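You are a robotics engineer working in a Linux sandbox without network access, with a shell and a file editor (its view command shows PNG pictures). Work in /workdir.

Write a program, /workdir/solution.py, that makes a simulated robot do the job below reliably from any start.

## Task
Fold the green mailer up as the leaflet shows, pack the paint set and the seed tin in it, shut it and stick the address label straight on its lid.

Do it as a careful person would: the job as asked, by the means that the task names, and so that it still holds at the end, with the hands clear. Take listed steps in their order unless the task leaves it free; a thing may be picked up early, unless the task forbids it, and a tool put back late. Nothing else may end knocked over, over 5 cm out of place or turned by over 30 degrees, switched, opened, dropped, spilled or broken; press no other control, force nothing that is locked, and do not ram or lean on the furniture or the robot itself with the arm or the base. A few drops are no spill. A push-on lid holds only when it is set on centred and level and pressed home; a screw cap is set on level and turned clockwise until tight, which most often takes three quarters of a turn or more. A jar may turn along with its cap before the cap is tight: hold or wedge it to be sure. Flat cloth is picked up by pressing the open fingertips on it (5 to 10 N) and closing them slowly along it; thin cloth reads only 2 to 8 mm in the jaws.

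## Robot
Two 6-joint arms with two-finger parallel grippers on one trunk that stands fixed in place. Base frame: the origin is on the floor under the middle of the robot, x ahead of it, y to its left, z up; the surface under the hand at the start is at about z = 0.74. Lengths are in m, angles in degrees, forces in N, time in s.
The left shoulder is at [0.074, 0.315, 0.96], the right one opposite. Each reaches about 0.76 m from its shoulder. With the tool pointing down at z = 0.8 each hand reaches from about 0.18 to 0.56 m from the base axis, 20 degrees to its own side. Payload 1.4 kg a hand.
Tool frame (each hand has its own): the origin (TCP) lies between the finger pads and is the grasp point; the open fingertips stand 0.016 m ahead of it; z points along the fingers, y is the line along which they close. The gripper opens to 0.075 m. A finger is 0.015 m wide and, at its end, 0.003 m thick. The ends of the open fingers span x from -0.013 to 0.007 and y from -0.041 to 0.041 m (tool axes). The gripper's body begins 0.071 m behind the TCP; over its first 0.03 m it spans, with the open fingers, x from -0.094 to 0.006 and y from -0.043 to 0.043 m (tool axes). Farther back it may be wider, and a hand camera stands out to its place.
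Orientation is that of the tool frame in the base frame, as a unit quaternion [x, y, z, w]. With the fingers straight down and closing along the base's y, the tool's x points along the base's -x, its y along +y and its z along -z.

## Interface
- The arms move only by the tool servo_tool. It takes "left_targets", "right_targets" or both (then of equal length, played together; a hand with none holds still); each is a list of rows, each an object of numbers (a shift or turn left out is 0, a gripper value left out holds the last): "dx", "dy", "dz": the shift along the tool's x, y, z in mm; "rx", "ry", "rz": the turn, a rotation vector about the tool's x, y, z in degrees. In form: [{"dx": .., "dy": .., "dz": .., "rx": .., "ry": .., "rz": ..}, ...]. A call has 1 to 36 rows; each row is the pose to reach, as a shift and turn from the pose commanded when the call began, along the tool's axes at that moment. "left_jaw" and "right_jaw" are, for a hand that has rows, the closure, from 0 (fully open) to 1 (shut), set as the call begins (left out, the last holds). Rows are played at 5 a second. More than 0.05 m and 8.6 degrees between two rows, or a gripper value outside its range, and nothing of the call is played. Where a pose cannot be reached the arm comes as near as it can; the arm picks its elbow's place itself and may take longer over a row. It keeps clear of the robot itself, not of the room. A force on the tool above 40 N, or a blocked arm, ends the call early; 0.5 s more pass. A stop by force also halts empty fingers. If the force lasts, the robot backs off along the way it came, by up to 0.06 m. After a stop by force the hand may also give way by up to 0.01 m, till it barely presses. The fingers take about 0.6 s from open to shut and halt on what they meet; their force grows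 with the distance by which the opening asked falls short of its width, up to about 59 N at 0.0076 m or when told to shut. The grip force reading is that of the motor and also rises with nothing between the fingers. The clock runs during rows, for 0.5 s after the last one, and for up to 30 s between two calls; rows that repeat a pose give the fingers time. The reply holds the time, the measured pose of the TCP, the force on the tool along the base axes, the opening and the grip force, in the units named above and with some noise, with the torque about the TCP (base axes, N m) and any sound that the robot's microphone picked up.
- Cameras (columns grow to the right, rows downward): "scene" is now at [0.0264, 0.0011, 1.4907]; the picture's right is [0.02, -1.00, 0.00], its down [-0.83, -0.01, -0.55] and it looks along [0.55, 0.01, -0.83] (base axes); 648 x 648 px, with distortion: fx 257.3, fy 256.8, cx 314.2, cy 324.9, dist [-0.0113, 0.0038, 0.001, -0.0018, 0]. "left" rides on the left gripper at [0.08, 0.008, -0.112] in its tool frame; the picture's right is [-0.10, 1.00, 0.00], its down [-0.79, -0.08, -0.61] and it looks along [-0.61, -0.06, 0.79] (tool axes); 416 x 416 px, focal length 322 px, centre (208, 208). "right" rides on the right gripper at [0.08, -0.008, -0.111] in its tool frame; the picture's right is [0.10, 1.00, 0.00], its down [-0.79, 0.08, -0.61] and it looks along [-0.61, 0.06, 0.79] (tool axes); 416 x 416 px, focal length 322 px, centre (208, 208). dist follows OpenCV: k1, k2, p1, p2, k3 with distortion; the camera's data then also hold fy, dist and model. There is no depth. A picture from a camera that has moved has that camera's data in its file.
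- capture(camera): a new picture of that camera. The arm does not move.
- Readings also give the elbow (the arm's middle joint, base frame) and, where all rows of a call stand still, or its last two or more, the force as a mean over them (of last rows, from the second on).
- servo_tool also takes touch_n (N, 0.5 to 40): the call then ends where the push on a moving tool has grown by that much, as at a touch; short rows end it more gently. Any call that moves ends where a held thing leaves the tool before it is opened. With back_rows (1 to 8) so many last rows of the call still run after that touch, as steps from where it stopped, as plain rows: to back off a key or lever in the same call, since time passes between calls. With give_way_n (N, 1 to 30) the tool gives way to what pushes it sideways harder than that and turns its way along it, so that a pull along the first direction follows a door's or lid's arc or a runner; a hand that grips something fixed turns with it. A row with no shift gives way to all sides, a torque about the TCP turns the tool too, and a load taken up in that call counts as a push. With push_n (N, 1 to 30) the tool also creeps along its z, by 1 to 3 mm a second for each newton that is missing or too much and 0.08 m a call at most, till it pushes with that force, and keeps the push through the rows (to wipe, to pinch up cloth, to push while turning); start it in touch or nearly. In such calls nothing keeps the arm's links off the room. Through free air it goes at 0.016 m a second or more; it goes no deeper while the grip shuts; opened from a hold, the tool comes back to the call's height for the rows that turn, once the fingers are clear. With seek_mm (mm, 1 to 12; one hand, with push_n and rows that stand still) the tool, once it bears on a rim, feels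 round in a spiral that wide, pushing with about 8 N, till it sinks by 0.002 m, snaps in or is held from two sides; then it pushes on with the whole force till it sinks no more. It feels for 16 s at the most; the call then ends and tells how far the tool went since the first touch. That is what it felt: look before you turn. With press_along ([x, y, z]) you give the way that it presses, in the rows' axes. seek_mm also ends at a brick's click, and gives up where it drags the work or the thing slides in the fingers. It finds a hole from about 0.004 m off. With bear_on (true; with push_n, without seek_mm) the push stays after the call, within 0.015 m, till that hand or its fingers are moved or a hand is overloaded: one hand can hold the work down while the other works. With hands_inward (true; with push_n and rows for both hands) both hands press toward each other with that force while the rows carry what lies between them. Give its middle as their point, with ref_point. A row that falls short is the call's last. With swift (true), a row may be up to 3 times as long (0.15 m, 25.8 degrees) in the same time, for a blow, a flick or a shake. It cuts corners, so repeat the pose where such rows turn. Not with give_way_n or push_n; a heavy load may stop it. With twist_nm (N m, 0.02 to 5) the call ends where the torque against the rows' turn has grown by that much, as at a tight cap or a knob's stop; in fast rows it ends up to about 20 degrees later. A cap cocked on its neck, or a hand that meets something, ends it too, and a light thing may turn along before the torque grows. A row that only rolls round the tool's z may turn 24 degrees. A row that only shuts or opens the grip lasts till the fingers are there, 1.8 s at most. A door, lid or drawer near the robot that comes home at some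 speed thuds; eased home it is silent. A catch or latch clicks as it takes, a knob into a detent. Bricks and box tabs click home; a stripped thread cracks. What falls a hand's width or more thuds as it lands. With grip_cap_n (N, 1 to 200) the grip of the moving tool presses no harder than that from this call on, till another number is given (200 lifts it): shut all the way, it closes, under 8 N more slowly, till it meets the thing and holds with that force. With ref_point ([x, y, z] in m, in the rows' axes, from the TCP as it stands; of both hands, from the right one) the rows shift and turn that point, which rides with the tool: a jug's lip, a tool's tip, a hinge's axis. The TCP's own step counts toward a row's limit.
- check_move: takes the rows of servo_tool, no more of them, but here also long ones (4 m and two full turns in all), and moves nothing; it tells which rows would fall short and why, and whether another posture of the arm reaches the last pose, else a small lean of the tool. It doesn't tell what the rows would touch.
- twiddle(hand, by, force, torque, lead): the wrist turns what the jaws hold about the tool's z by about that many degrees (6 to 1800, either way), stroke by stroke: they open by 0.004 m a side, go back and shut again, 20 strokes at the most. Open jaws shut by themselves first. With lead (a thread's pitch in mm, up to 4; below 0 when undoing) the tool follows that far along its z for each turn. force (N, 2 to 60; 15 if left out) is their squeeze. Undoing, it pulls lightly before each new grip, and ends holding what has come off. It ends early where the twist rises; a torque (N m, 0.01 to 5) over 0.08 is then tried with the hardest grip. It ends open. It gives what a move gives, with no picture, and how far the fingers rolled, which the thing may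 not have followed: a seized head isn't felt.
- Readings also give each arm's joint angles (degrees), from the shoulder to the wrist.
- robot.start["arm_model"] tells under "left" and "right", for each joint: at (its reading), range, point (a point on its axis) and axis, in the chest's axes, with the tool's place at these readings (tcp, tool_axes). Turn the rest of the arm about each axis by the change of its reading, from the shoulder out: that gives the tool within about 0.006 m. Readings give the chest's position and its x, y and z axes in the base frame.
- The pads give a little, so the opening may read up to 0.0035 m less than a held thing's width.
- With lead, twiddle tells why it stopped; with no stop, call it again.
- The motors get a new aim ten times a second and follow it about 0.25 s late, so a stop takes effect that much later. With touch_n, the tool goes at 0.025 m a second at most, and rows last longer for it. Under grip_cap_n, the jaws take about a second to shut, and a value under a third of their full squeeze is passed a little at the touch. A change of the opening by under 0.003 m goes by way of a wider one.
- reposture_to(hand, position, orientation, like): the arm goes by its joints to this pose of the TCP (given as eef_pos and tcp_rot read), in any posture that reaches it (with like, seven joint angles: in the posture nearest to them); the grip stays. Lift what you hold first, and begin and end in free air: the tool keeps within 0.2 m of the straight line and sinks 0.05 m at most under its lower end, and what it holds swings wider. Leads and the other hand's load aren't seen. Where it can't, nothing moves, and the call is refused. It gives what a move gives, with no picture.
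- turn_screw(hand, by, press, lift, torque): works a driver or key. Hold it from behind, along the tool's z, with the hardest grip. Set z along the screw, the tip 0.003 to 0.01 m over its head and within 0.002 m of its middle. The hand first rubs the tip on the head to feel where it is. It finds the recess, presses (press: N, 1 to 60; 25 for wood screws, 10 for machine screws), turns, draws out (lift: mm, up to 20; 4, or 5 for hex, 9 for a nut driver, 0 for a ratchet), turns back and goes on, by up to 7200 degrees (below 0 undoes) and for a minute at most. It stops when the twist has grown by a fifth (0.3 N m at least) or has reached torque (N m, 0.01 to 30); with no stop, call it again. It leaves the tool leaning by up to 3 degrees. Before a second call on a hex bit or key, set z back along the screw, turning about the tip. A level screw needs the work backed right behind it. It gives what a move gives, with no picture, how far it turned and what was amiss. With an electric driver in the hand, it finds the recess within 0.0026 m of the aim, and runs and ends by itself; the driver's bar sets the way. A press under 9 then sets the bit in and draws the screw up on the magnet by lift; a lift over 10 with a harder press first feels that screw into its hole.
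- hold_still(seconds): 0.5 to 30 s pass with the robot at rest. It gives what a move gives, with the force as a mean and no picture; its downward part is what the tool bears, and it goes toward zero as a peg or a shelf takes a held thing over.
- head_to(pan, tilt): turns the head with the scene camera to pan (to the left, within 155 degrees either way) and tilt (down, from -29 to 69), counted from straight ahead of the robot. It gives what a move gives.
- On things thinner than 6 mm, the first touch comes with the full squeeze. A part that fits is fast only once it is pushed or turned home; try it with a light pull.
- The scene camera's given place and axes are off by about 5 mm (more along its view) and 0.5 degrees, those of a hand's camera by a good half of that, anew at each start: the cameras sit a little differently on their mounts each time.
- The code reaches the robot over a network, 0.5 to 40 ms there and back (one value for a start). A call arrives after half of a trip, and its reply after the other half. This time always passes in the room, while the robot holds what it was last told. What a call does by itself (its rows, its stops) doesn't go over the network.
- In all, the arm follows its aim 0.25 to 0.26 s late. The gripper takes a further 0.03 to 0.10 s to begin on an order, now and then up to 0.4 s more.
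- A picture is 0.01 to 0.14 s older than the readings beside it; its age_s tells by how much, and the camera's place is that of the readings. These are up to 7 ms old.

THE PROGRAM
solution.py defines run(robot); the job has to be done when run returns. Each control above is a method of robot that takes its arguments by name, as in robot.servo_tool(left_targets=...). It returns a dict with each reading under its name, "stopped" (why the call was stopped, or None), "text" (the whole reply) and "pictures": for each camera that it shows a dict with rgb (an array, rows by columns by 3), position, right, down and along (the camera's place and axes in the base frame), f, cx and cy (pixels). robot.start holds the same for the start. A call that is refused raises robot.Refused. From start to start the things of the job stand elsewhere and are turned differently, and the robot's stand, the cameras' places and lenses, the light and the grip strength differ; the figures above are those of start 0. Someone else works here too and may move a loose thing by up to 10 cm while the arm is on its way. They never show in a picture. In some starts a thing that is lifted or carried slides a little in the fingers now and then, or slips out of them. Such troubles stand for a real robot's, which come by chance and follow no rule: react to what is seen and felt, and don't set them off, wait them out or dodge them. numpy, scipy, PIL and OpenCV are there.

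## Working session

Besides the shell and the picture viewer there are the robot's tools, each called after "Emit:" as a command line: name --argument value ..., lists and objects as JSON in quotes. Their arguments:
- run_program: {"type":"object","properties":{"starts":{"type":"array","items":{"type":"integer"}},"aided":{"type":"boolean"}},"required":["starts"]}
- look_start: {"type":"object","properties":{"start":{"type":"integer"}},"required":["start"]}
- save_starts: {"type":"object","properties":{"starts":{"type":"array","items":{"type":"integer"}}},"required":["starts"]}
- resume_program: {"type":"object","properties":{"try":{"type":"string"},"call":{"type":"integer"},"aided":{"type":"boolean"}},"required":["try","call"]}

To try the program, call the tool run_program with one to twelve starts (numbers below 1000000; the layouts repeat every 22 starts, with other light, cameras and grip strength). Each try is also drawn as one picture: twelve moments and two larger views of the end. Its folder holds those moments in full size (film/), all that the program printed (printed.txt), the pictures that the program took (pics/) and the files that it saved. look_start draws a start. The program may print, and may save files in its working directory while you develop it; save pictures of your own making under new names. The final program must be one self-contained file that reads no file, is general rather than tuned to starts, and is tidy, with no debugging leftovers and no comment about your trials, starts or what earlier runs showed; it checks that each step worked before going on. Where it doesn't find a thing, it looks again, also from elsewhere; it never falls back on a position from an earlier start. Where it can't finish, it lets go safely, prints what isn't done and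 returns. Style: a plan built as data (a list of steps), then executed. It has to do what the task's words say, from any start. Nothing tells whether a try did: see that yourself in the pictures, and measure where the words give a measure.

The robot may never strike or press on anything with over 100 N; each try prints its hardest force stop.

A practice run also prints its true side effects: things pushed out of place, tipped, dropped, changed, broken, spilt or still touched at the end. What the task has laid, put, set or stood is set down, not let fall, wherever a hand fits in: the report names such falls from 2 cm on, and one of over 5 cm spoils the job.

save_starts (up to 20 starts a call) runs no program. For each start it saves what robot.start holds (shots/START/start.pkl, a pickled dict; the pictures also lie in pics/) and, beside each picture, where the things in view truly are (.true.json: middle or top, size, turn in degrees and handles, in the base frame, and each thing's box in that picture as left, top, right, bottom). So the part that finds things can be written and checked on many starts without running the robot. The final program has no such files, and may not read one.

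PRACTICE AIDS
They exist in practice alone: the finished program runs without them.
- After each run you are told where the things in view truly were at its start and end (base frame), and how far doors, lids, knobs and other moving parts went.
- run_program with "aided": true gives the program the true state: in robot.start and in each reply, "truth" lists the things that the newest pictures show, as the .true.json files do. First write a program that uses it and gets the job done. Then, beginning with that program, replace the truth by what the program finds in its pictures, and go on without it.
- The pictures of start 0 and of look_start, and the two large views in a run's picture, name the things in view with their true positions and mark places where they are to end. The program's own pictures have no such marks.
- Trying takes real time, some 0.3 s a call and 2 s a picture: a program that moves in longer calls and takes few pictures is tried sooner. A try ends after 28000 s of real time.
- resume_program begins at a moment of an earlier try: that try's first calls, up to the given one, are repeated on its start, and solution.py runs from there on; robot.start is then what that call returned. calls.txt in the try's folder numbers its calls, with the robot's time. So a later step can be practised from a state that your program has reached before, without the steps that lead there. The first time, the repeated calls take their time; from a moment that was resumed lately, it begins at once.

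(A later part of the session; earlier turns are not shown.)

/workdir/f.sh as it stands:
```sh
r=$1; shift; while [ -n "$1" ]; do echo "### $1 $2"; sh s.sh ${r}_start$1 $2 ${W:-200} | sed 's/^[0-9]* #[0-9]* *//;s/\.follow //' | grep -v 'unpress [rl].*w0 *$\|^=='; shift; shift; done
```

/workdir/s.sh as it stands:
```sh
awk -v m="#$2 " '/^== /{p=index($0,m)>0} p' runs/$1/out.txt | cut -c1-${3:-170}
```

```bash
cd /workdir && cat src/d_cell.py src/k_plan.py
```

```text
# --------------------------------------------------------------------------------------- motion

DOWN = turn('y', 180)                    # fingers down, hand camera towards the robot
PARK = {hand: np.array([-56 * SIDE[hand], 9, 91, 78, 0, -16 * SIDE[hand]], float) for hand in HANDS}
STAND = Block(shift(0, 0, 0.796), (0.325, 1.0, 0.2))
MAST = Block(shift(-0.02, 0, 1.2), (0.16, 0.14, 0.8))
HEAD = np.array([0.03, 0, 1.49])
OPEN = 75                                # mm
TIP = np.array([0, 0, 0.014])
JOINT_STEP = np.array([5, 5, 5, 6.5, 6.5, 7.5])      # degrees a row, in free air
NO_FORCE = np.zeros(3)
Way = namedtuple('Way', 'pose force opening', defaults=[NO_FORCE, 0])


class Cell:
    """The robot, with what is known about its arms and the things on the table."""

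    def __init__(self, robot):
        self.robot, self.reply = robot, robot.start
        self.arms = {hand: Arm(hand) for hand in HANDS}
        self.mounts = {hand: inverse(self.read_pose(hand)) @ given_pose(robot.start['pictures'][hand])
                       for hand in HANDS}
        self.opening = {hand: robot.start[hand + '_grip_width'] / MM for hand in HANDS}
        self.command, self.aim, self.force, self.lag = {}, {}, {}, {}
        self.scene_error = np.eye(4)
        self.blocks = {'stand': STAND, 'mast': MAST}
        self.mailer, self.table_edge = Mailer(), None
        self.clicks = 0
        self.locked = set()              # creases that are held and mostly hidden
        self.unsure = set()              # hands whose last command is not known exactly
        self.taken_from = {}             # where a hand took what it carries
        self.last_seen = {}              # where a carried thing was when it left the hand
        self.found = set()               # things seen from near by and not touched since
        self.packed = {}                 # things seen in the box, in the mailer's frame
        self.forget_commands(HANDS)

    def read_pose(self, hand):
        pose = shift(self.reply[hand + '_eef_pos'])
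        pose[:3, :3] = Rotation.from_quat(self.reply[hand + '_tcp_rot']).as_matrix()
        return pose

    def joints(self, hand):
        return self.arms[hand].read_joints(self.read_pose(hand))

    def pose(self, hand):
        return self.arms[hand].pose(self.joints(hand))

    def aimed(self, hand):
        return self.arms[hand].pose(self.aim[hand])

    def push(self, hand):
        arm = self.arms[hand]
        return arm.push(self.joints(hand), arm.read_joints(self.command[hand]) - self.lag[hand] * arm.FRICTION)

    def grip(self, hand):
        return self.reply[hand + '_grip_width'] / MM

    def idle(self, hand):
        return hand not in self.taken_from and self.room(hand, self.aim[hand], 0, self.mailer) > 0.022

    def forget_commands(self, hands):
        for hand in hands:
            self.command[hand], self.aim[hand] = self.read_pose(hand), self.joints(hand)
            self.force[hand], self.lag[hand] = NO_FORCE, np.zeros(6)
            self.unsure.add(hand)

    def restate_command(self, hand):
        """Rows count from the last command, which a stop leaves uncertain; this gives it anew."""
        pose = self.command[hand]
        with suppress(self.robot.Refused):
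            self.reply = self.robot.reposture_to(hand=hand, position=pose[:3, 3].tolist(),
                                                 orientation=Rotation.from_matrix(pose[:3, :3]).as_quat().tolist(),
                                                 like=list(map(float, self.reply[hand + '_joint angles'])))
            self.unsure.discard(hand)

    def wait(self, seconds):
        self.reply = self.robot.hold_still(seconds=seconds)
        self.clicks += 'click' in self.reply['text']

    def look(self, camera):
        picture = self.robot.capture(camera=camera)['pictures'][camera]
        joints = {hand: self.joints(hand) for hand in HANDS}
        if camera in HANDS:
            joints[camera] = self.arms[camera].read_joints(given_pose(picture) @ inverse(self.mounts[camera]))
            pose = self.eye(camera, joints[camera], self.arms[camera].error)
        else:
            pose = given_pose(picture) @ self.scene_error
        view = View(picture, pose, [self.arms[hand].balls(joints[hand], self.grip(hand)) for hand in HANDS])
        view.joints = joints.get(camera)
        return view

    def eye(self, hand, q, error):
        return self.arms[hand].pose(q, error) @ self.mounts[hand] @ rigid(error[11:14] * MM, error[14:17])

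    def room(self, hand, q, opening, mailer, touching=False, skip=()):
        """The arm's least distance from the table, the things on it and the mailer. With `touching`
        the ends of the fingers may be at the table and the mailer."""
        centres, radii = self.arms[hand].balls(np.nan_to_num(q), opening)
        gaps = np.minimum(centres[..., 2] - TABLE, mailer.distance(centres, skip))
        for block in self.packed.values():
            gaps = np.minimum(gaps, block.distance(apply(inverse(mailer.pose), centres)))
        if touching:
            gaps[..., :8] += np.repeat([0.1, 0.016, 0.011, 0.005], 2)
        for name, block in self.blocks.items():
            if name not in skip:
                gaps = np.minimum(gaps, block.distance(centres))
        return (gaps - radii).min(-1)

    def apart(self, q, opening=None):
        (a, a_radii), (b, b_radii) = [self.arms[hand].balls(q[hand], (opening or self.opening)[hand]) for hand in HANDS]
        squares = (a * a).sum(-1)[..., None] + (b * b).sum(-1)[..., None, :] - 2 * a @ np.swapaxes(b, -1, -2)
        return (np.sqrt(np.abs(squares)) - a_radii[:, None] - b_radii).min((-1, -2))

    def commands(self, tracks, slowness):
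        """Rows that the servo takes, as (number in the tracks, {hand: (pose, lag)})."""
        rows, last = [], {hand: (self.command[hand], self.lag[hand]) for hand in tracks}
        led = {hand: self.aim[hand] + self.arms[hand].lead(self.aim[hand], self.force[hand]) for hand in tracks}
        for number, together in enumerate(zip(*tracks.values())):
            count, now = 0, {}
            for hand, (q, force) in zip(tracks, together):
                arm = self.arms[hand]
                step = q + arm.lead(q, force) - led[hand]
                led[hand], lag = led[hand] + step, np.clip(last[hand][1] + step / 0.15, -1, 1)
                if arm.slack(led[hand]) < -2:
                    raise Trouble(f'the {hand} hand cannot reach')
                now[hand] = arm.read_pose(led[hand] + lag * arm.FRICTION), lag
                change = inverse(last[hand][0]) @ now[hand][0]
                count = max(count, np.linalg.norm(change[:3, 3]) / 0.048,
                            np.linalg.norm(rotation_vector(change)) / 8.2, arm.haste(q, step) / 50)
            for share in np.linspace(0, 1, (int(count) + 1) * slowness + 1)[1:]:
                rows.append((number, {hand: (between(last[hand][0], pose, [share])[0], lag)
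                                      for hand, (pose, lag) in now.items()}))
            last = now
        return rows

    def play(self, tracks, jaws=None, slowness=1, patience=8, **options):
        """Plays, for each hand given, a track of (joint angles, force); `jaws` are openings in mm.
        After a jolt that stops the robot and then is gone, the rest is played more slowly. It is also
        played on where the robot stops because card slides between fingers that carry nothing."""
        rows = self.commands(tracks, slowness)
        still = {hand: [(self.aim[hand], self.force[hand])] for hand in HANDS if hand not in tracks}
        closures = {hand + '_jaw': float(np.clip(1 - opening / OPEN, 0, 1)) for hand, opening in (jaws or {}).items()}
        while rows:
            steps = {hand: inverse(self.command[hand]) @ [row[hand][0] for _, row in rows[:36]] for hand in tracks}
            count = min(np.cumprod(np.linalg.norm(rotation_vector(s), axis=1) < 120).sum() for s in steps.values())
            targets = {hand + '_targets': [dict(zip(('dx', 'dy', 'dz', 'rx', 'ry', 'rz'), map(float, row)))
                                           for row in np.c_[s[:, :3, 3] / MM, rotation_vector(s)][:count]]
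                       for hand, s in steps.items()}
            verdict = self.robot.check_move(**targets)['text']
            if 'fall short' in verdict:
                raise Trouble(verdict)
            self.reply = self.robot.servo_tool(**targets, **closures, **options)
            self.opening.update(jaws or {})
            self.clicks += 'click' in self.reply['text']
            stopped = self.reply['stopped']
            if stopped:
                self.forget_commands(HANDS)
                why = re.search(r'row (\d+) \((\w+) hand\): the (force|held thing)', stopped)
                if not why or not patience or np.linalg.norm(self.reply[why[2] + '_force']) > 25:
                    raise Trouble(stopped)
                jolt = why[3] == 'force'
                if slowness > 2 if jolt else self.arms[why[2]].load:
                    raise Trouble(stopped)
                first = rows[np.clip(int(why[1]) - 2 * jolt, 0, count - 1)][0]
                self.play(still, slowness=3)
                return self.play({hand: track[first:] for hand, track in tracks.items()}, jaws,
                                 slowness + jolt, patience - 1, **options)
            if 'out of reach' in self.reply['text']:
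                self.forget_commands(tracks)
                raise Trouble('a move fell short')
            for hand, (pose, lag) in rows[count - 1][1].items():
                self.command[hand], self.lag[hand] = pose, lag
                self.aim[hand], self.force[hand] = tracks[hand][rows[count - 1][0]]
            rows = rows[count:]

    def move(self, ways, speed=0.05, jaws=None, **options):
        """Moves the fingertips of the hands given in straight lines through equally many ways."""
        tracks = {hand: [] for hand in ways}
        last = [Way(self.aimed(hand), self.force[hand]) for hand in ways]
        for together in zip(*ways.values()):
            together = [way if isinstance(way, Way) else Way(way) for way in together]
            count = 1 + int(max(max(np.linalg.norm(apply(b.pose, TIP) - apply(a.pose, TIP)) / (0.2 * speed),
                                    np.linalg.norm(rotation_vector(inverse(a.pose) @ b.pose)) / 5,
                                    np.linalg.norm(b.force - a.force) / 2) for a, b in zip(last, together)))
            share = np.arange(1, count + 1) / count
            for hand, a, b in zip(ways, last, together):
                tracks[hand] += zip(self.arms[hand].joints(between(a.pose, b.pose, share, TIP)),
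                                    a.force + np.outer(share, b.force - a.force))
            last = together
        self.play(tracks, jaws, **options)

    def follow(self, hand, ways, most, **options):
        """Goes through the ways, each time with the push (at most so many newtons) that the last one took.
        Ends early where it takes much more; gives the number of ways gone."""
        extra = 0
        for gone, way in enumerate(ways, 1):
            planned, along = np.linalg.norm(way.force), unit(way.force)
            self.move({hand: [Way(way.pose, along * np.clip(planned + extra, 0, most))]}, jaws={hand: way.opening}, **options)
            extra = self.push(hand) @ along - planned
            if np.linalg.norm(self.push(hand)) > most + 6:
                break
        return gone

    def set_jaws(self, hand, opening, rows=3, **options):
        self.play({hand: [(self.aim[hand], self.force[hand])] * rows}, {hand: opening}, **options)

    def release(self, hand, opening):
        self.set_jaws(hand, opening)
        self.arms[hand].load = []
        del self.taken_from[hand]

    def travel(self, hand, pose, opening=None):
        """Takes the hand through free air to the pose, round whatever is in the way."""
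        arm, start = self.arms[hand], self.aim[hand]
        opening = self.opening[hand] if opening is None else opening
        widest = {**self.opening, hand: max(opening, self.opening[hand])}
        goal = arm.joints(pose)
        if arm.slack(goal) < -2:
            raise Trouble(f'the {hand} hand cannot reach')
        if self.idle(OTHER[hand]) and self.apart({**self.aim, hand: goal}, widest) < 0.04:
            self.park(OTHER[hand])

        def room(q):
            return np.minimum(self.room(hand, q, widest[hand], self.mailer), self.apart({**self.aim, hand: q}, widest))

        def line(stops, step):
            return np.vstack([np.linspace(a, b, 2 + int(np.abs(b - a).max() / step))[1:] for a, b in zip(stops, stops[1:])])

        def shortfall(stops):
            q = np.vstack([start, line(stops, 1.5)])
            gaps, tips = room(q), apply(arm.read_pose(q), TIP)
            wanted = np.minimum.reduce([np.full(len(q), 0.025)] + [
                gaps[end] - 0.003 + 0.2 * np.linalg.norm(tips - tips[end], axis=1) for end in (0, -1)])
            return (wanted - gaps).max()

        random = np.random.default_rng(0)
        ends = (self.aimed(hand), pose)
        routes = [[start, goal]]
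        for size in np.linspace(0.03, 0.25, 300):
            vias = [arm.joints(shift(size * (random.normal(0, 0.4, 3) + (0, 0, 0.7))) @ end
                               @ shift(0, 0, -size * random.random())) for end in ends]
            if random.random() < 0.3:
                vias.insert(1, PARK[hand] / 2 + (start + goal) / 4 + random.normal(0, 15, 6))
            routes.append([start] + [via for via in vias if arm.slack(via) > 0 and random.random() < 0.8] + [goal])
        routes.sort(key=lambda stops: len(line(stops, 1.5)))
        best = (np.inf, None)
        for stops in routes:
            best = min(best, (shortfall(stops), stops), key=lambda pair: pair[0])
            if best[0] <= 0:
                break
        if best[0] > 0.012:
            raise Trouble(f'the {hand} hand has no free way')
        path = np.vstack([start, line(best[1], 1)])
        rows = np.cumsum([0] + [max(np.abs(step / JOINT_STEP).max(), arm.haste(q, step) / 45)
                                for q, step in zip(path, np.diff(path, axis=0))])
        when = np.r_[0.4, np.arange(1.2, rows[-1], 1), rows[-1], rows[-1]]
        self.play({hand: [(q, NO_FORCE) for q in np.transpose([np.interp(when, rows, q) for q in path.T])]},
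                  {hand: opening})
        if hand in self.unsure and room(goal) > 0.015:
            self.restate_command(hand)

    def park(self, *hands):
        for hand in sorted(hands or HANDS, key=lambda hand: -self.aimed(hand)[2, 3]):
            if np.abs(self.aim[hand] - PARK[hand]).max() > 5:
                self.travel(hand, self.arms[hand].pose(PARK[hand]))


# ----------------------------------------------------------------------------------------- plan

# Where the mailer should lie: about this x (mm) and yaw, and so far (mm) from the table's edge.
# It is left at a place that suits the step unless that is odder than `leeway`.
Station = namedtuple('Station', 'x yaw footing leeway')
NEAR, REARING, FOLDING = Station(345, -90, 15, 0.3), Station(405, -85, 105, 0.3), Station(405, -90, 70, 0.3)
SHUTTING, TUCKING, LABELLING = Station(430, -90, 70, 0.6), Station(430, -90, 60, 2), Station(430, -90, 60, 3)

# creases: for each, the least angle that shows success, and the usual one. proof: a further test.
# needs: earlier steps that must still hold. hides: creases that end square and out of sight. ease: the strain
# above which a better place for the mailer is sought. Unless `vital`, a failed step is passed over.
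Step = namedtuple('Step', 'what action args station creases needs proof hides ease vital',
                  defaults=[(), None, {}, (), lambda cell: True, (), 1.2, True])


def make_plan():
    wings = [hand + ' lid wing' for hand in HANDS]
    plan = [
        Step('find everything on the table', survey),
        *[Step(f'calibrate the {hand} arm', calibrate, [hand]) for hand in HANDS],
        Step('prise a lid wing up', prise_wing, ['left'], NEAR, {wings[0]: (14, 25)}),
        Step('crease the front wall', crease_front, ['left'], REARING, {FRONT: (20, 36)}, ['prise a lid wing up'], ease=1.8),
        Step('crease the back wall', raise_back, ['left'], FOLDING, {BACK: (28, 45)}, ['prise a lid wing up'], ease=1.8),
        Step('stand the front wall up', stand_front, ['left'], FOLDING, {FRONT: (74, 83)}),
        Step('stand the back wall up', stand_back, ['left'], FOLDING, {BACK: (74, 83), 'lid': (-20, 4)}, ease=1.5),
        *[Step(f'fold the {hand} {end} ear in', fold_ear, [hand, end + ' wall'], FOLDING, {f'{hand} {end} ear': (70, 82)})
          for hand in HANDS for end in ('back', 'front')],
        *[Step(f'prise the {hand} side up', prise_side, [hand], FOLDING, {hand + ' inner wall': (10, 18)}, ease=0.7)
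          for hand in HANDS]]
    for hand in HANDS:
        outer, top, inner, *ears = side_panels(hand)
        plan += [
            Step(f'raise the {hand} side', raise_side, [hand], FOLDING, {outer: (28, 50), top: (0, 32), inner: (30, 54)},
                 [*[f'fold the {ear} in' for ear in ears], f'prise the {hand} side up'], ease=1.4),
            Step(f'roll the {hand} side in', roll_side, [hand], FOLDING, {outer: (75, 90), top: (0, 80), inner: (155, 180)}, ease=1.6),
            Step(f"click the {hand} side's tabs home", seat_side, [hand], None, {inner: (155, 180)}, [f'roll the {hand} side in'],
                 lambda cell, inner=inner: inner in cell.locked)]
    for name in GIFTS:
        plan += [
            Step(f'find the {name}', locate, ['left', name], proof=lambda cell, name=name: name in cell.found),
            Step(f'bring the {name} within reach', draw_nearer, ['left', name], needs=[f'find the {name}'],
                 proof=partial(within_reach, hand='left', name=name)),
            Step(f'pack the {name}', pack, ['left', name], SHUTTING, needs=[f'bring the {name} within reach'],
                 proof=lambda cell, name=name: name in cell.packed, ease=1.6)]
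    return plan + [
        *[Step(f'fold the {wing} in', fold_wing, [hand], SHUTTING, {wing: (78, 88)}, ease=2) for hand, wing in zip(HANDS, wings)],
        Step('crease the tuck flap', fold_flap, ['left'], SHUTTING, {FLAP: (35, 52), 'lid': (-20, 0)}, ease=2),
        Step('lower the lid', lower_lid, ['left'], SHUTTING, {'lid': (35, 48), FLAP: (0, 49)},
             [f'fold the {wing} in' for wing in wings], ease=2),
        Step('curl the flap under', curl_flap, ['left'], TUCKING, {FLAP: (57, 66)}, ['lower the lid'], ease=2.5),
        Step('tuck the flap in', tuck_flap, ['left'], TUCKING, {'lid': (60, 70), FLAP: (80, 103)},
             ['lower the lid', 'curl the flap under'], hides=[FLAP, FRONT, BACK, *wings], ease=2.5),
        Step('press the lid shut', press_lid, ['left'], None, {'lid': (86, 92)}),
        Step('find the label', locate_label, ['right'], proof=lambda cell: LABEL in cell.found),
        Step('stick the label on the lid', stick_label, ['right'], LABELLING, needs=['find the label'],
             proof=lambda cell: LABEL not in cell.blocks, ease=1.8),
        Step('press the label down', press_label, [], LABELLING, ease=2, vital=False),
        Step('leave the lid shut', press_lid, ['left'], None, {'lid': (86, 92)}, proof=lambda cell: cell.mailer['lid'] >= 86)]


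def imagined(cell, mailer):
    twin = copy(cell)
    twin.mailer = mailer
    return twin


def choose_place(cell, step, strain_here):
    """Where the mailer should lie for the step, which is rehearsed at the likeliest places."""
    mailer, station = cell.mailer, step.station
    least = cell.table_edge / MM + station.footing

    def oddness(x, y, yaw):
        return ((x - max(station.x, least)) / 70) ** 2 + ((y + 10) / 200) ** 2 + (wrap(yaw - station.yaw) / 45) ** 2 + lack(x, least - 15, least)

    odd = oddness(mailer['x'], mailer['y'], mailer['yaw'])
    if strain_here < step.ease and odd < station.leeway:
        return mailer
    places = np.stack(np.meshgrid(*PLACES.values(), indexing='ij'), -1).reshape(-1, 3)
    odds = oddness(*places.T) + lack(clearances(cell)[0].ravel(), 0.002, 0.025) ** 2
    best, least_cost, fresh = mailer, strain_here + odd - 0.3, miss(mailer, dict(zip(PLACES, places.T))) > 1.3
    for count in range(40):
        number = np.where(fresh, odds, np.inf).argmin()
        if odds[number] > least_cost or count > 0 and least_cost < step.ease + count / 12:
            break
        there = mailer.changed(dict(zip(PLACES, map(float, places[number]))))
        cost = next(step.action(imagined(cell, there), *step.args)) + odds[number]
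        if cost < least_cost:
            best, least_cost = there, cost
        fresh &= np.linalg.norm((places - places[number]) / (28, 45, 9), axis=1) > 1 + count / 30
    return best


def let_go(cell):
    """Takes the hands off the mailer and puts back what they carry."""
    for hand in HANDS:
        with suppress(Trouble, cell.robot.Refused):
            cell.move({hand: [cell.pose(hand)]}, jaws={} if hand in cell.taken_from else {hand: min(cell.grip(hand) + 15, OPEN)})
            if not cell.idle(hand):
                pose, arm = cell.pose(hand), cell.arms[hand]
                exits = np.array([above(pose, up) @ shift(0, 0, -back * MM) for up, back in ((40, 0), (25, 25), (5, 40), (15, 0))])
                q = arm.joints(exits)
                cell.move({hand: [exits[np.where(arm.slack(q) > 1, cell.room(hand, q, 0, cell.mailer), -1).argmax()]]})
    for hand, way in list(cell.taken_from.items()):
        with suppress(Trouble, cell.robot.Refused):
            if cell.grip(hand) > 10 or way.opening < OPEN:
                cell.travel(hand, above(way.pose, 40))
                cell.move({hand: [way]})
            cell.release(hand, way.opening)
            cell.move({hand: [cell.aimed(hand) @ shift(0, 0, -0.04)]})


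class Foreman:
    """Carries a plan out, checking each step and trying it again where it has failed."""

    TRIES = 4

    def __init__(self, cell, plan):
        self.cell, self.steps = cell, {step.what: step for step in plan}
        self.tried, self.finished, self.failures = set(), set(), Counter()

    def bent(self, step):
        return all(self.cell.mailer[name] >= least for name, (least, _) in step.creases.items())

    def holds(self, step):
        if step.proof is not Step._field_defaults['proof']:
            return step.proof(self.cell)
        return step.what in (self.tried if step.creases else self.finished) and self.bent(step)

    def prepare(self, step):
        """The step's action, planned and ready, with the mailer at a place that suits it."""
        action = step.action(self.cell, *step.args)
        worst, step = next(action), step._replace(ease=step.ease / (1 + self.failures[step.what]))
        if step.station and (place := choose_place(self.cell, step, worst)) is not self.cell.mailer:
            slide(self.cell, place)
            observe(self.cell, watch(self.cell))
            action = step.action(self.cell, *step.args)
            worst = next(action)
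        if worst > 5:
            raise Trouble('the hands have no room for it')
        return action

    def act(self, step):
        action = self.prepare(step)
        self.tried.add(step.what)
        perform(action)
        self.finished.add(step.what)

    def inspect(self, step):
        """Matches the pictures with the mailer as the step should leave it, and as it was before."""
        cell, unchanged = self.cell, copy(self.cell)
        if step.what in self.tried:
            cell.mailer = cell.mailer.changed({name: usual for name, (_, usual) in step.creases.items()})
        views = watch(cell)
        doubt = observe(unchanged, list(map(copy, views))) - observe(cell, views, step.hides)
        if doubt > (50 if self.bent(step) else -20):
            cell.mailer = unchanged.mailer
        if self.bent(step):
            cell.mailer = cell.mailer.changed(dict.fromkeys(step.hides, 90))
            cell.locked.update(step.hides)

    def attempt(self, step):
        for part in [self.act] + [self.inspect] * bool(step.creases or step.station):
            try:
                part(step)
            except Exception as trouble:
                print(f'While trying to {step.what}: {trouble}')
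                let_go(self.cell)

    def ensure(self, step):
        """Whether the step holds in the end."""
        while not self.holds(step):
            if self.failures[step.what] >= self.TRIES or not all(self.ensure(self.steps[need]) for need in step.needs):
                return False
            if not self.holds(step):
                self.attempt(step)
                self.failures[step.what] += not self.holds(step)
        return True

    def carry_out(self):
        """Gives the steps that are not done."""
        undone = list(self.steps)
        for step in self.steps.values():
            if self.ensure(step):
                undone.remove(step.what)
            elif step.vital:
                break
        return undone


def run(robot):
    cell = Cell(robot)
    undone = Foreman(cell, make_plan()).carry_out()
    let_go(cell)
    with suppress(Trouble, robot.Refused):
        cell.park()
    print('Not done: ' + '; '.join(undone) if undone else 'The mailer is folded, packed, shut and labelled.')
```

```bash
cd /workdir && cat src/i_shut.py
```

```text
# ------------------------------------------------------------------------------------- shutting

def fold_wing(cell, hand):
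    """At first the fingers bear on the wing's edge, which bends the lid least."""
    s, mailer, wing = SIDE[hand], cell.mailer, hand + ' lid wing'
    x, hooked = s * 122, (-s, 1, -0.6)
    entry = [Touch(mailer, wing, spot, point=hooked) for spot in ((s * 150, 165, 22), (x, 165, 10), (x, 165, 0))]
    fold = [Touch(mailer.changed({wing: angle, 'lid': mailer['lid'] + 12 * cos_sin(angle)[0]}), wing,
                  (x, np.interp(angle, (50, 110), (165, 176)), 0), 2, point=hooked if angle < 60 else None)
            for angle in np.linspace(mailer[wing] + 14, 146, 11)]
    ease = arc(fold[-1].mailer, {wing: 75, 'lid': mailer['lid']}, wing, (x, 176, 0), 0, (x, 176, 10))
    yield from stroke(cell, hand, entry + fold, ease, [(-5, 0), (-5, -10), (-5, 10)], 4.5, 20, slice(-len(ease), None))


def plan_flap(cell, hand, hold, lean):
    """The ways on which the pinched flap is folded while the lid comes to lean back so far, and their strain."""
    s, mailer, most = SIDE[hand], cell.mailer, 89 - lean / 3
    lids = (0, 90 - lean - mailer[BACK])
    stages = [(mailer, 45), (mailer, 0)] + [
        (mailer.changed({FLAP: angle, 'lid': np.interp(angle, (45, most), lids)}), back)
        for angle, back in zip((*np.linspace(mailer[FLAP] + 15, most, 7), 72, 58, 58), (0,) * 9 + (45,))]
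    states = [state for state, _ in stages]
    frames = [state.frames()[FLAP] for state in states]
    options = [[Way(frame @ shift(s * x * MM, 42 * MM, 0) @ turn('z', -s * slant) @ turn('x', 90) @ turn('z', roll)
                    @ shift(0, 0, -back * MM)) for frame, (_, back) in zip(frames, stages)]
               for slant in range(40, 71, 10) for x in (60, 50) for roll in (0, 180)]
    ways, worst = best_ways(cell, hand, options, states, [hold], [FLAP])
    return ways, worst + (lean / 22) ** 2


def fold_flap(cell, hand):
    """Pinches the tuck flap and turns it about its crease, while the lid stays about upright."""
    hold, cost = plan_ridge(cell, OTHER[hand], [cell.mailer, cell.mailer.changed({FLAP: 90})])
    ways, worst = min((plan_flap(cell, hand, hold, lean) for lean in (3, 8, 13, 18)), key=lambda plan: plan[1])
    yield max(worst, cost)
    press(cell, OTHER[hand], hold)
    cell.travel(hand, ways[0].pose, 30)
    cell.move({hand: [ways[1]] * 2})
    cell.set_jaws(hand, 0, 6, grip_cap_n=60)
    cell.move({hand: ways[2:-3]})
    cell.wait(20)
    cell.move({hand: ways[-3:-1]})
    cell.set_jaws(hand, 20)
    cell.move({hand: ways[-1:]})
    unpress(cell, OTHER[hand])


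def lower_lid(cell, hand):
    """With the fingertips astride the flap's crease, presses the lid down so that its wings go in."""
    s, mailer = SIDE[hand], cell.mailer
    states = [mailer] + [mailer.changed({'lid': angle}) for angle in np.linspace(mailer['lid'], 80, 9)]
    crests = [apply(state.frames()[FLAP], (s * 15 * MM, 0, 0)) + 20 * MM * UP * (state is mailer) for state in states]
    pushes = [0] + [np.interp(state['lid'], (10, 30, 80), (5, 3.5, 1.8)) for state in states[1:]]
    attitudes = [turn('z', mailer['yaw']) @ turn('y', s * lean) @ turn('x', nod) @ turn('z', roll) @ DOWN
                 for nod in (0, 10) for lean in (10, 20, 0, 30, 40) for roll in (0, 180)]
    options = [[Way(shift(crest) @ attitude @ shift(0, 0, -15 * MM), -push * UP, 20) for crest, push in zip(crests, pushes)]
               for attitude in attitudes]
    (over, *ways), worst = best_ways(cell, hand, options, states)
    yield worst
    cell.travel(hand, over.pose, over.opening)
    cell.follow(hand, ways, 6, speed=0.035)
    cell.wait(20)
    cell.move({hand: [Way(way.pose) for way in ways[:3:-1]] + [above(ways[4].pose, 25)]})


def push_flap(cell, hand, plan):
    """Goes through the ways that plan(the other hand's ways) gives, while the other hand backs the lid's crease."""
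    s, other, back = SIDE[hand], OTHER[hand], cell.mailer.pose[:3, 1]
    stops, cost = plan_stroke(cell, other, [Touch(cell.mailer, BACK, (s * 10, 104, gap), 2, point=(s * 0.7, 0.15, -1))
                                            for gap in (15, 0)], plan([])[0][1:8:2])
    ways, worst = plan(stops)
    yield max(worst, cost)
    cell.travel(other, stops[0].pose, 0)
    cell.travel(hand, ways[0].pose, ways[0].opening)
    for way in ways:
        given = np.clip((cell.pose(other) - cell.aimed(other))[:3, 3] @ back, 0, 0.01)
        cell.move({hand: [Way(shift(given * back) @ way.pose, way.force)],
                   other: [Way(stops[1].pose, -0.9 * back * (way.force @ back))]}, jaws={hand: way.opening})
    unpress(cell, other, 60)


def curl_flap(cell, hand):
    """With the backs of the fingers, pushes the flap's edge towards the lid's crease: so the flap folds and the lid stays."""
    s, mailer = SIDE[hand], cell.mailer
    rest = min(mailer[FLAP], 62)
    # flap, how far the lid is raised, push, gap
    stages = [(rest, 0, 0, 18), (rest, 0, 0, 0),
              *zip(np.linspace(rest + 11, 118, 6), np.linspace(4, 8, 6), (0.9, 1.6, 2.1, 2.3, 2.3, 2.3), [0] * 6),
              *[(118, 8, 2.3, 0)] * 4, (96, 6, 1.2, 0), (74, 3, 0, 0), (62, 0, 0, 22)]
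    states = [mailer.changed({FLAP: flap, 'lid': mailer['lid'] - raised}) for flap, raised, *_ in stages]

    def way(attitude, state, flap, _, push, gap):
        frames = state.frames()
        edge = apply(frames[FLAP], (s * 4 * MM, 56 * MM, 0))
        towards = unit(apply(frames['lid'], (s * 4 * MM, 0, 0)) - edge)
        return Way(shift(edge - gap * MM * towards) @ attitude @ turn('y', -np.interp(flap, (55, 118), (22, 42)))
                   @ shift(19 * MM, 0, 0), push * towards)

    attitudes = [turn('z', mailer['yaw'] + 90 + s * heading) @ turn('x', s * lean) @ DOWN
                 for lean in (0, 15, -15, 30, -30) for heading in (15, 0, 30, -15, 45)]
    options = [[way(attitude, state, *stage) for state, stage in zip(states, stages)] for attitude in attitudes]
    yield from push_flap(cell, hand, partial(best_ways, cell, hand, options, states, skip=[FLAP]))


def tuck_flap(cell, hand):
    """One fingertip pushes the flap in behind the front wall; the other one then closes on the lid and brings it down."""
    s, mailer = SIDE[hand], cell.mailer
    lid, flap = mailer['lid'], min(mailer[FLAP], 70)
    # lid, flap, the tip's distance from the crease and from the flap, opening, push, drag towards the flap's edge
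    stages = [(lid, flap, 43, 15, 68, 0, 0), (lid, flap + 4, 43, 0, 68, 0.8, -0.4), (45, flap / 2 + 41, 42, 0, 68, 1.8, -1.1),
              (45, 83, 42, 0, 68, 2.6, -1.3), (44, 92, 42, 0, 68, 3.2, -1.1), (43, 101, 41, 0, 68, 3.3, -0.7),
              (43, 108, 41, 0, 61, 3.2, -0.3), (48, 108, 41, 0, 54, 3.2, -0.2), (53, 108, 41, 0, 47, 3.1, 0.1),
              (58, 108, 41, 0, 47, 3.1, 0.5), (63, 107, 41, 0, 47, 3, 0.8), (68, 104, 36, 0, 42, 2.2, 1.1),
              (72, 98, 28, 3, 37, 0, 1.3), (77, 95, 19, 5, 30, -0.4, 1.4), (73, 98, 0, 22, 36, 0, 0)]
    states = [mailer.changed({'lid': row[0], FLAP: row[1]}) for row in stages]

    def way(lean, roll, frames, spot, gap, opening, push, drag):
        tip = apply(frames[FLAP], np.array([s * 4, spot, -CARD / 2 - gap]) * MM)
        nod = 63 - np.degrees(np.arcsin(frames['lid'][2, 1]))
        return Way(shift(tip) @ turn('z', mailer['yaw']) @ turn('x', nod) @ shift(0, opening / 2 * MM, lean / 11 * MM)
                   @ turn('y', s * lean) @ turn('z', roll) @ DOWN @ shift(0, 0, -16 * MM),
                   frames[FLAP][:3, :3] @ (0, drag, push), opening)

    options = [[way(lean, roll, state.frames(), *row[2:]) for state, row in zip(states, stages)]
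               for lean in (10, 20, 0, 30, 40) for roll in (0, 180)]
    yield from push_flap(cell, hand, partial(best_ways, cell, hand, options, states, skip=[FLAP]))


def press_lid(cell, hand):
    mailer, spot = cell.mailer, (SIDE[hand] * 10, 215, 0)
    down = arc(mailer, {'lid': 182 - mailer[BACK], FLAP: 88}, 'lid', spot, (2, 4), step=6)
    ways, worst = plan_stroke(cell, hand, [Touch(mailer, 'lid', (*spot[:2], 15))] + down)
    yield worst
    cell.travel(hand, ways[0].pose, 0)
    cell.follow(hand, ways[1:], 8, speed=0.03)
    cell.wait(30)
    unpress(cell, hand, 50)
```

```bash
cd /workdir && ls runs/093_start27 runs/093_start27/film; ls runs/093_start27/pics | tail -30; W=150 sh f.sh 093 27 1995 | tail -40
```

```text
runs/093_start27:
calls.txt
film
film.png
mark_0.txt
mark_1010.txt
mark_1084.txt
mark_1173.txt
mark_1287.txt
mark_1354.txt
mark_1369.txt
mark_144.txt
mark_1494.txt
mark_1565.txt
mark_1580.txt
mark_1583.txt
mark_1619.txt
mark_1622.txt
mark_1658.txt
mark_1705.txt
mark_1756.txt
mark_1831.txt
mark_1868.txt
mark_1915.txt
mark_1995.txt
mark_2020.txt
mark_2039.txt
mark_2058.txt
mark_342.txt
mark_407.txt
mark_452.txt
mark_501.txt
mark_54.txt
mark_542.txt
mark_585.txt
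mark_628.txt
mark_667.txt
mark_710.txt
mark_780.txt
mark_8.txt
mark_858.txt
mark_932.txt
mark_98.txt
out.txt
pics
printed.txt
solution.py
views.pkl

runs/093_start27/film:
00_0s.png
01_1103s.png
02_1625s.png
03_1846s.png
04_2057s.png
05_2209s.png
06_2503s.png
07_2531s.png
08_2612s.png
09_2721s.png
10_2938s.png
11_3000s.png
897_scene.json
897_scene.png
898_left.json
898_left.png
899_right.json
899_right.png
914_scene.json
914_scene.png
917_scene.json
917_scene.png
928_scene.json
928_scene.png
931_scene.json
931_scene.png
940_scene.json
940_scene.png
941_left.json
941_left.png
942_right.json
942_right.png
971_scene.json
971_scene.png
972_left.json
972_left.png
973_right.json
973_right.png
988_scene.json
988_scene.png
991_scene.json
991_scene.png
### 27 1995
l[-12,-39,87] e[-2,-4,-6] F[0.0,-0.6,-0.4] w0 
l[-12,-39,82] e[-2,-2,-1] F[0.2,0.0,-0.9] w0 
l[-12,-40,79] e[-2,-1,5] F[0.5,0.7,-3.7] w0 
l[-12,-40,78] e[-2,-1,13] F[0.5,1.8,-9.3] w0 
.wait l[-12,-40,78] e[-2,-1,13] F[0.5,1.5,-9.4] w0 r[184,-36,239] e[1,0,3] F[-1.1,1.1,-0.4] w0 lid=86 tuck=90
  seen F=90 B=90 lid=83 tuck=90 | F+5
  seen | F+5
  FAILED
```

```bash
cd /workdir && cat dev/pv.py dev/st.py; grep -n "MARK\|^==\|^--" runs/093_start27/out.txt | tail -30 | cut -c1-200
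```

```text
import sys,pickle,re,os,json,numpy as np
from PIL import Image
ims=[]
for a in sys.argv[1:]:
    run,lo,hi,*cam=a.split(':');P=pickle.load(open(f'runs/{run}/views.pkl','rb'))
    F=sorted([f for f in os.listdir(f'runs/{run}/pics') if f.endswith('png')],key=lambda f:int(f.split('_')[0]));F=F[len(F)-len(P):]
    for f,p in zip(F,P):
        if int(lo)<=p['n']<=int(hi) and (not cam or p['cam'][0] in cam[0]):
            im=Image.open(f'runs/{run}/pics/{f}').convert('RGB');print(f,end=' ')
            if 'scene' in f: im=im.crop((240,240,420,420))
            ims.append(np.array(im.resize((360,360),Image.LANCZOS)))
while len(ims)%4: ims.append(ims[0]*0)
Image.fromarray(np.vstack([np.hstack(ims[i:i+4]) for i in range(0,len(ims),4)])).save('tmp/a.png')
import sys,glob
sys.argv=['x'];exec(open('/workdir/dev/vis.py').read());exec(open('/workdir/dev/common.py').read())
def load(run,name):
    cell=Cell.__new__(Cell);cell.__dict__.update(rich(eval(open(sorted(glob.glob(f'/workdir/runs/{run}*'),key=len)[0]+f'/mark_{name}.txt').read(),dict(nan=np.nan))[1]));return cell
174:== 854s #542 fold_ear left back wall 
194:== 933s #585 fold_ear left front wall 
212:== 1006s #628 fold_ear right back wall 
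232:== 1103s #667 fold_ear right front wall 
250:== 1180s #710 prise_side left 
276:== 1278s #780 prise_side left RETRY
304:== 1381s #858 prise_side right 
330:== 1484s #932 prise_side right RETRY
358:== 1592s #1010 prise_side right RETRY
384:== 1699s #1084 prise_side right RETRY
414:== 1808s #1173 raise_side left 
446:== 1923s #1287 roll_side left 
467:== 1998s #1354 seat_side left 
472:== 2021s #1369 raise_side right 
508:== 2152s #1494 roll_side right 
529:== 2237s #1565 seat_side right 
534:== 2259s #1580 locate left seed tin 
535:== 2264s #1583 pack left seed tin 
545:== 2302s #1619 locate left paint set 
546:== 2306s #1622 pack left paint set 
556:== 2348s #1658 fold_wing left 
578:== 2423s #1705 fold_wing right 
600:== 2503s #1756 fold_flap left 
621:== 2612s #1831 lower_lid left 
635:== 2672s #1868 curl_flap left 
654:== 2721s #1915 tuck_flap left 
673:== 2781s #1995 press_lid left 
683:== 2842s #2020 press_lid left RETRY
692:== 2890s #2039 press_lid left RETRY
701:== 2938s #2058 press_lid left RETRY
```

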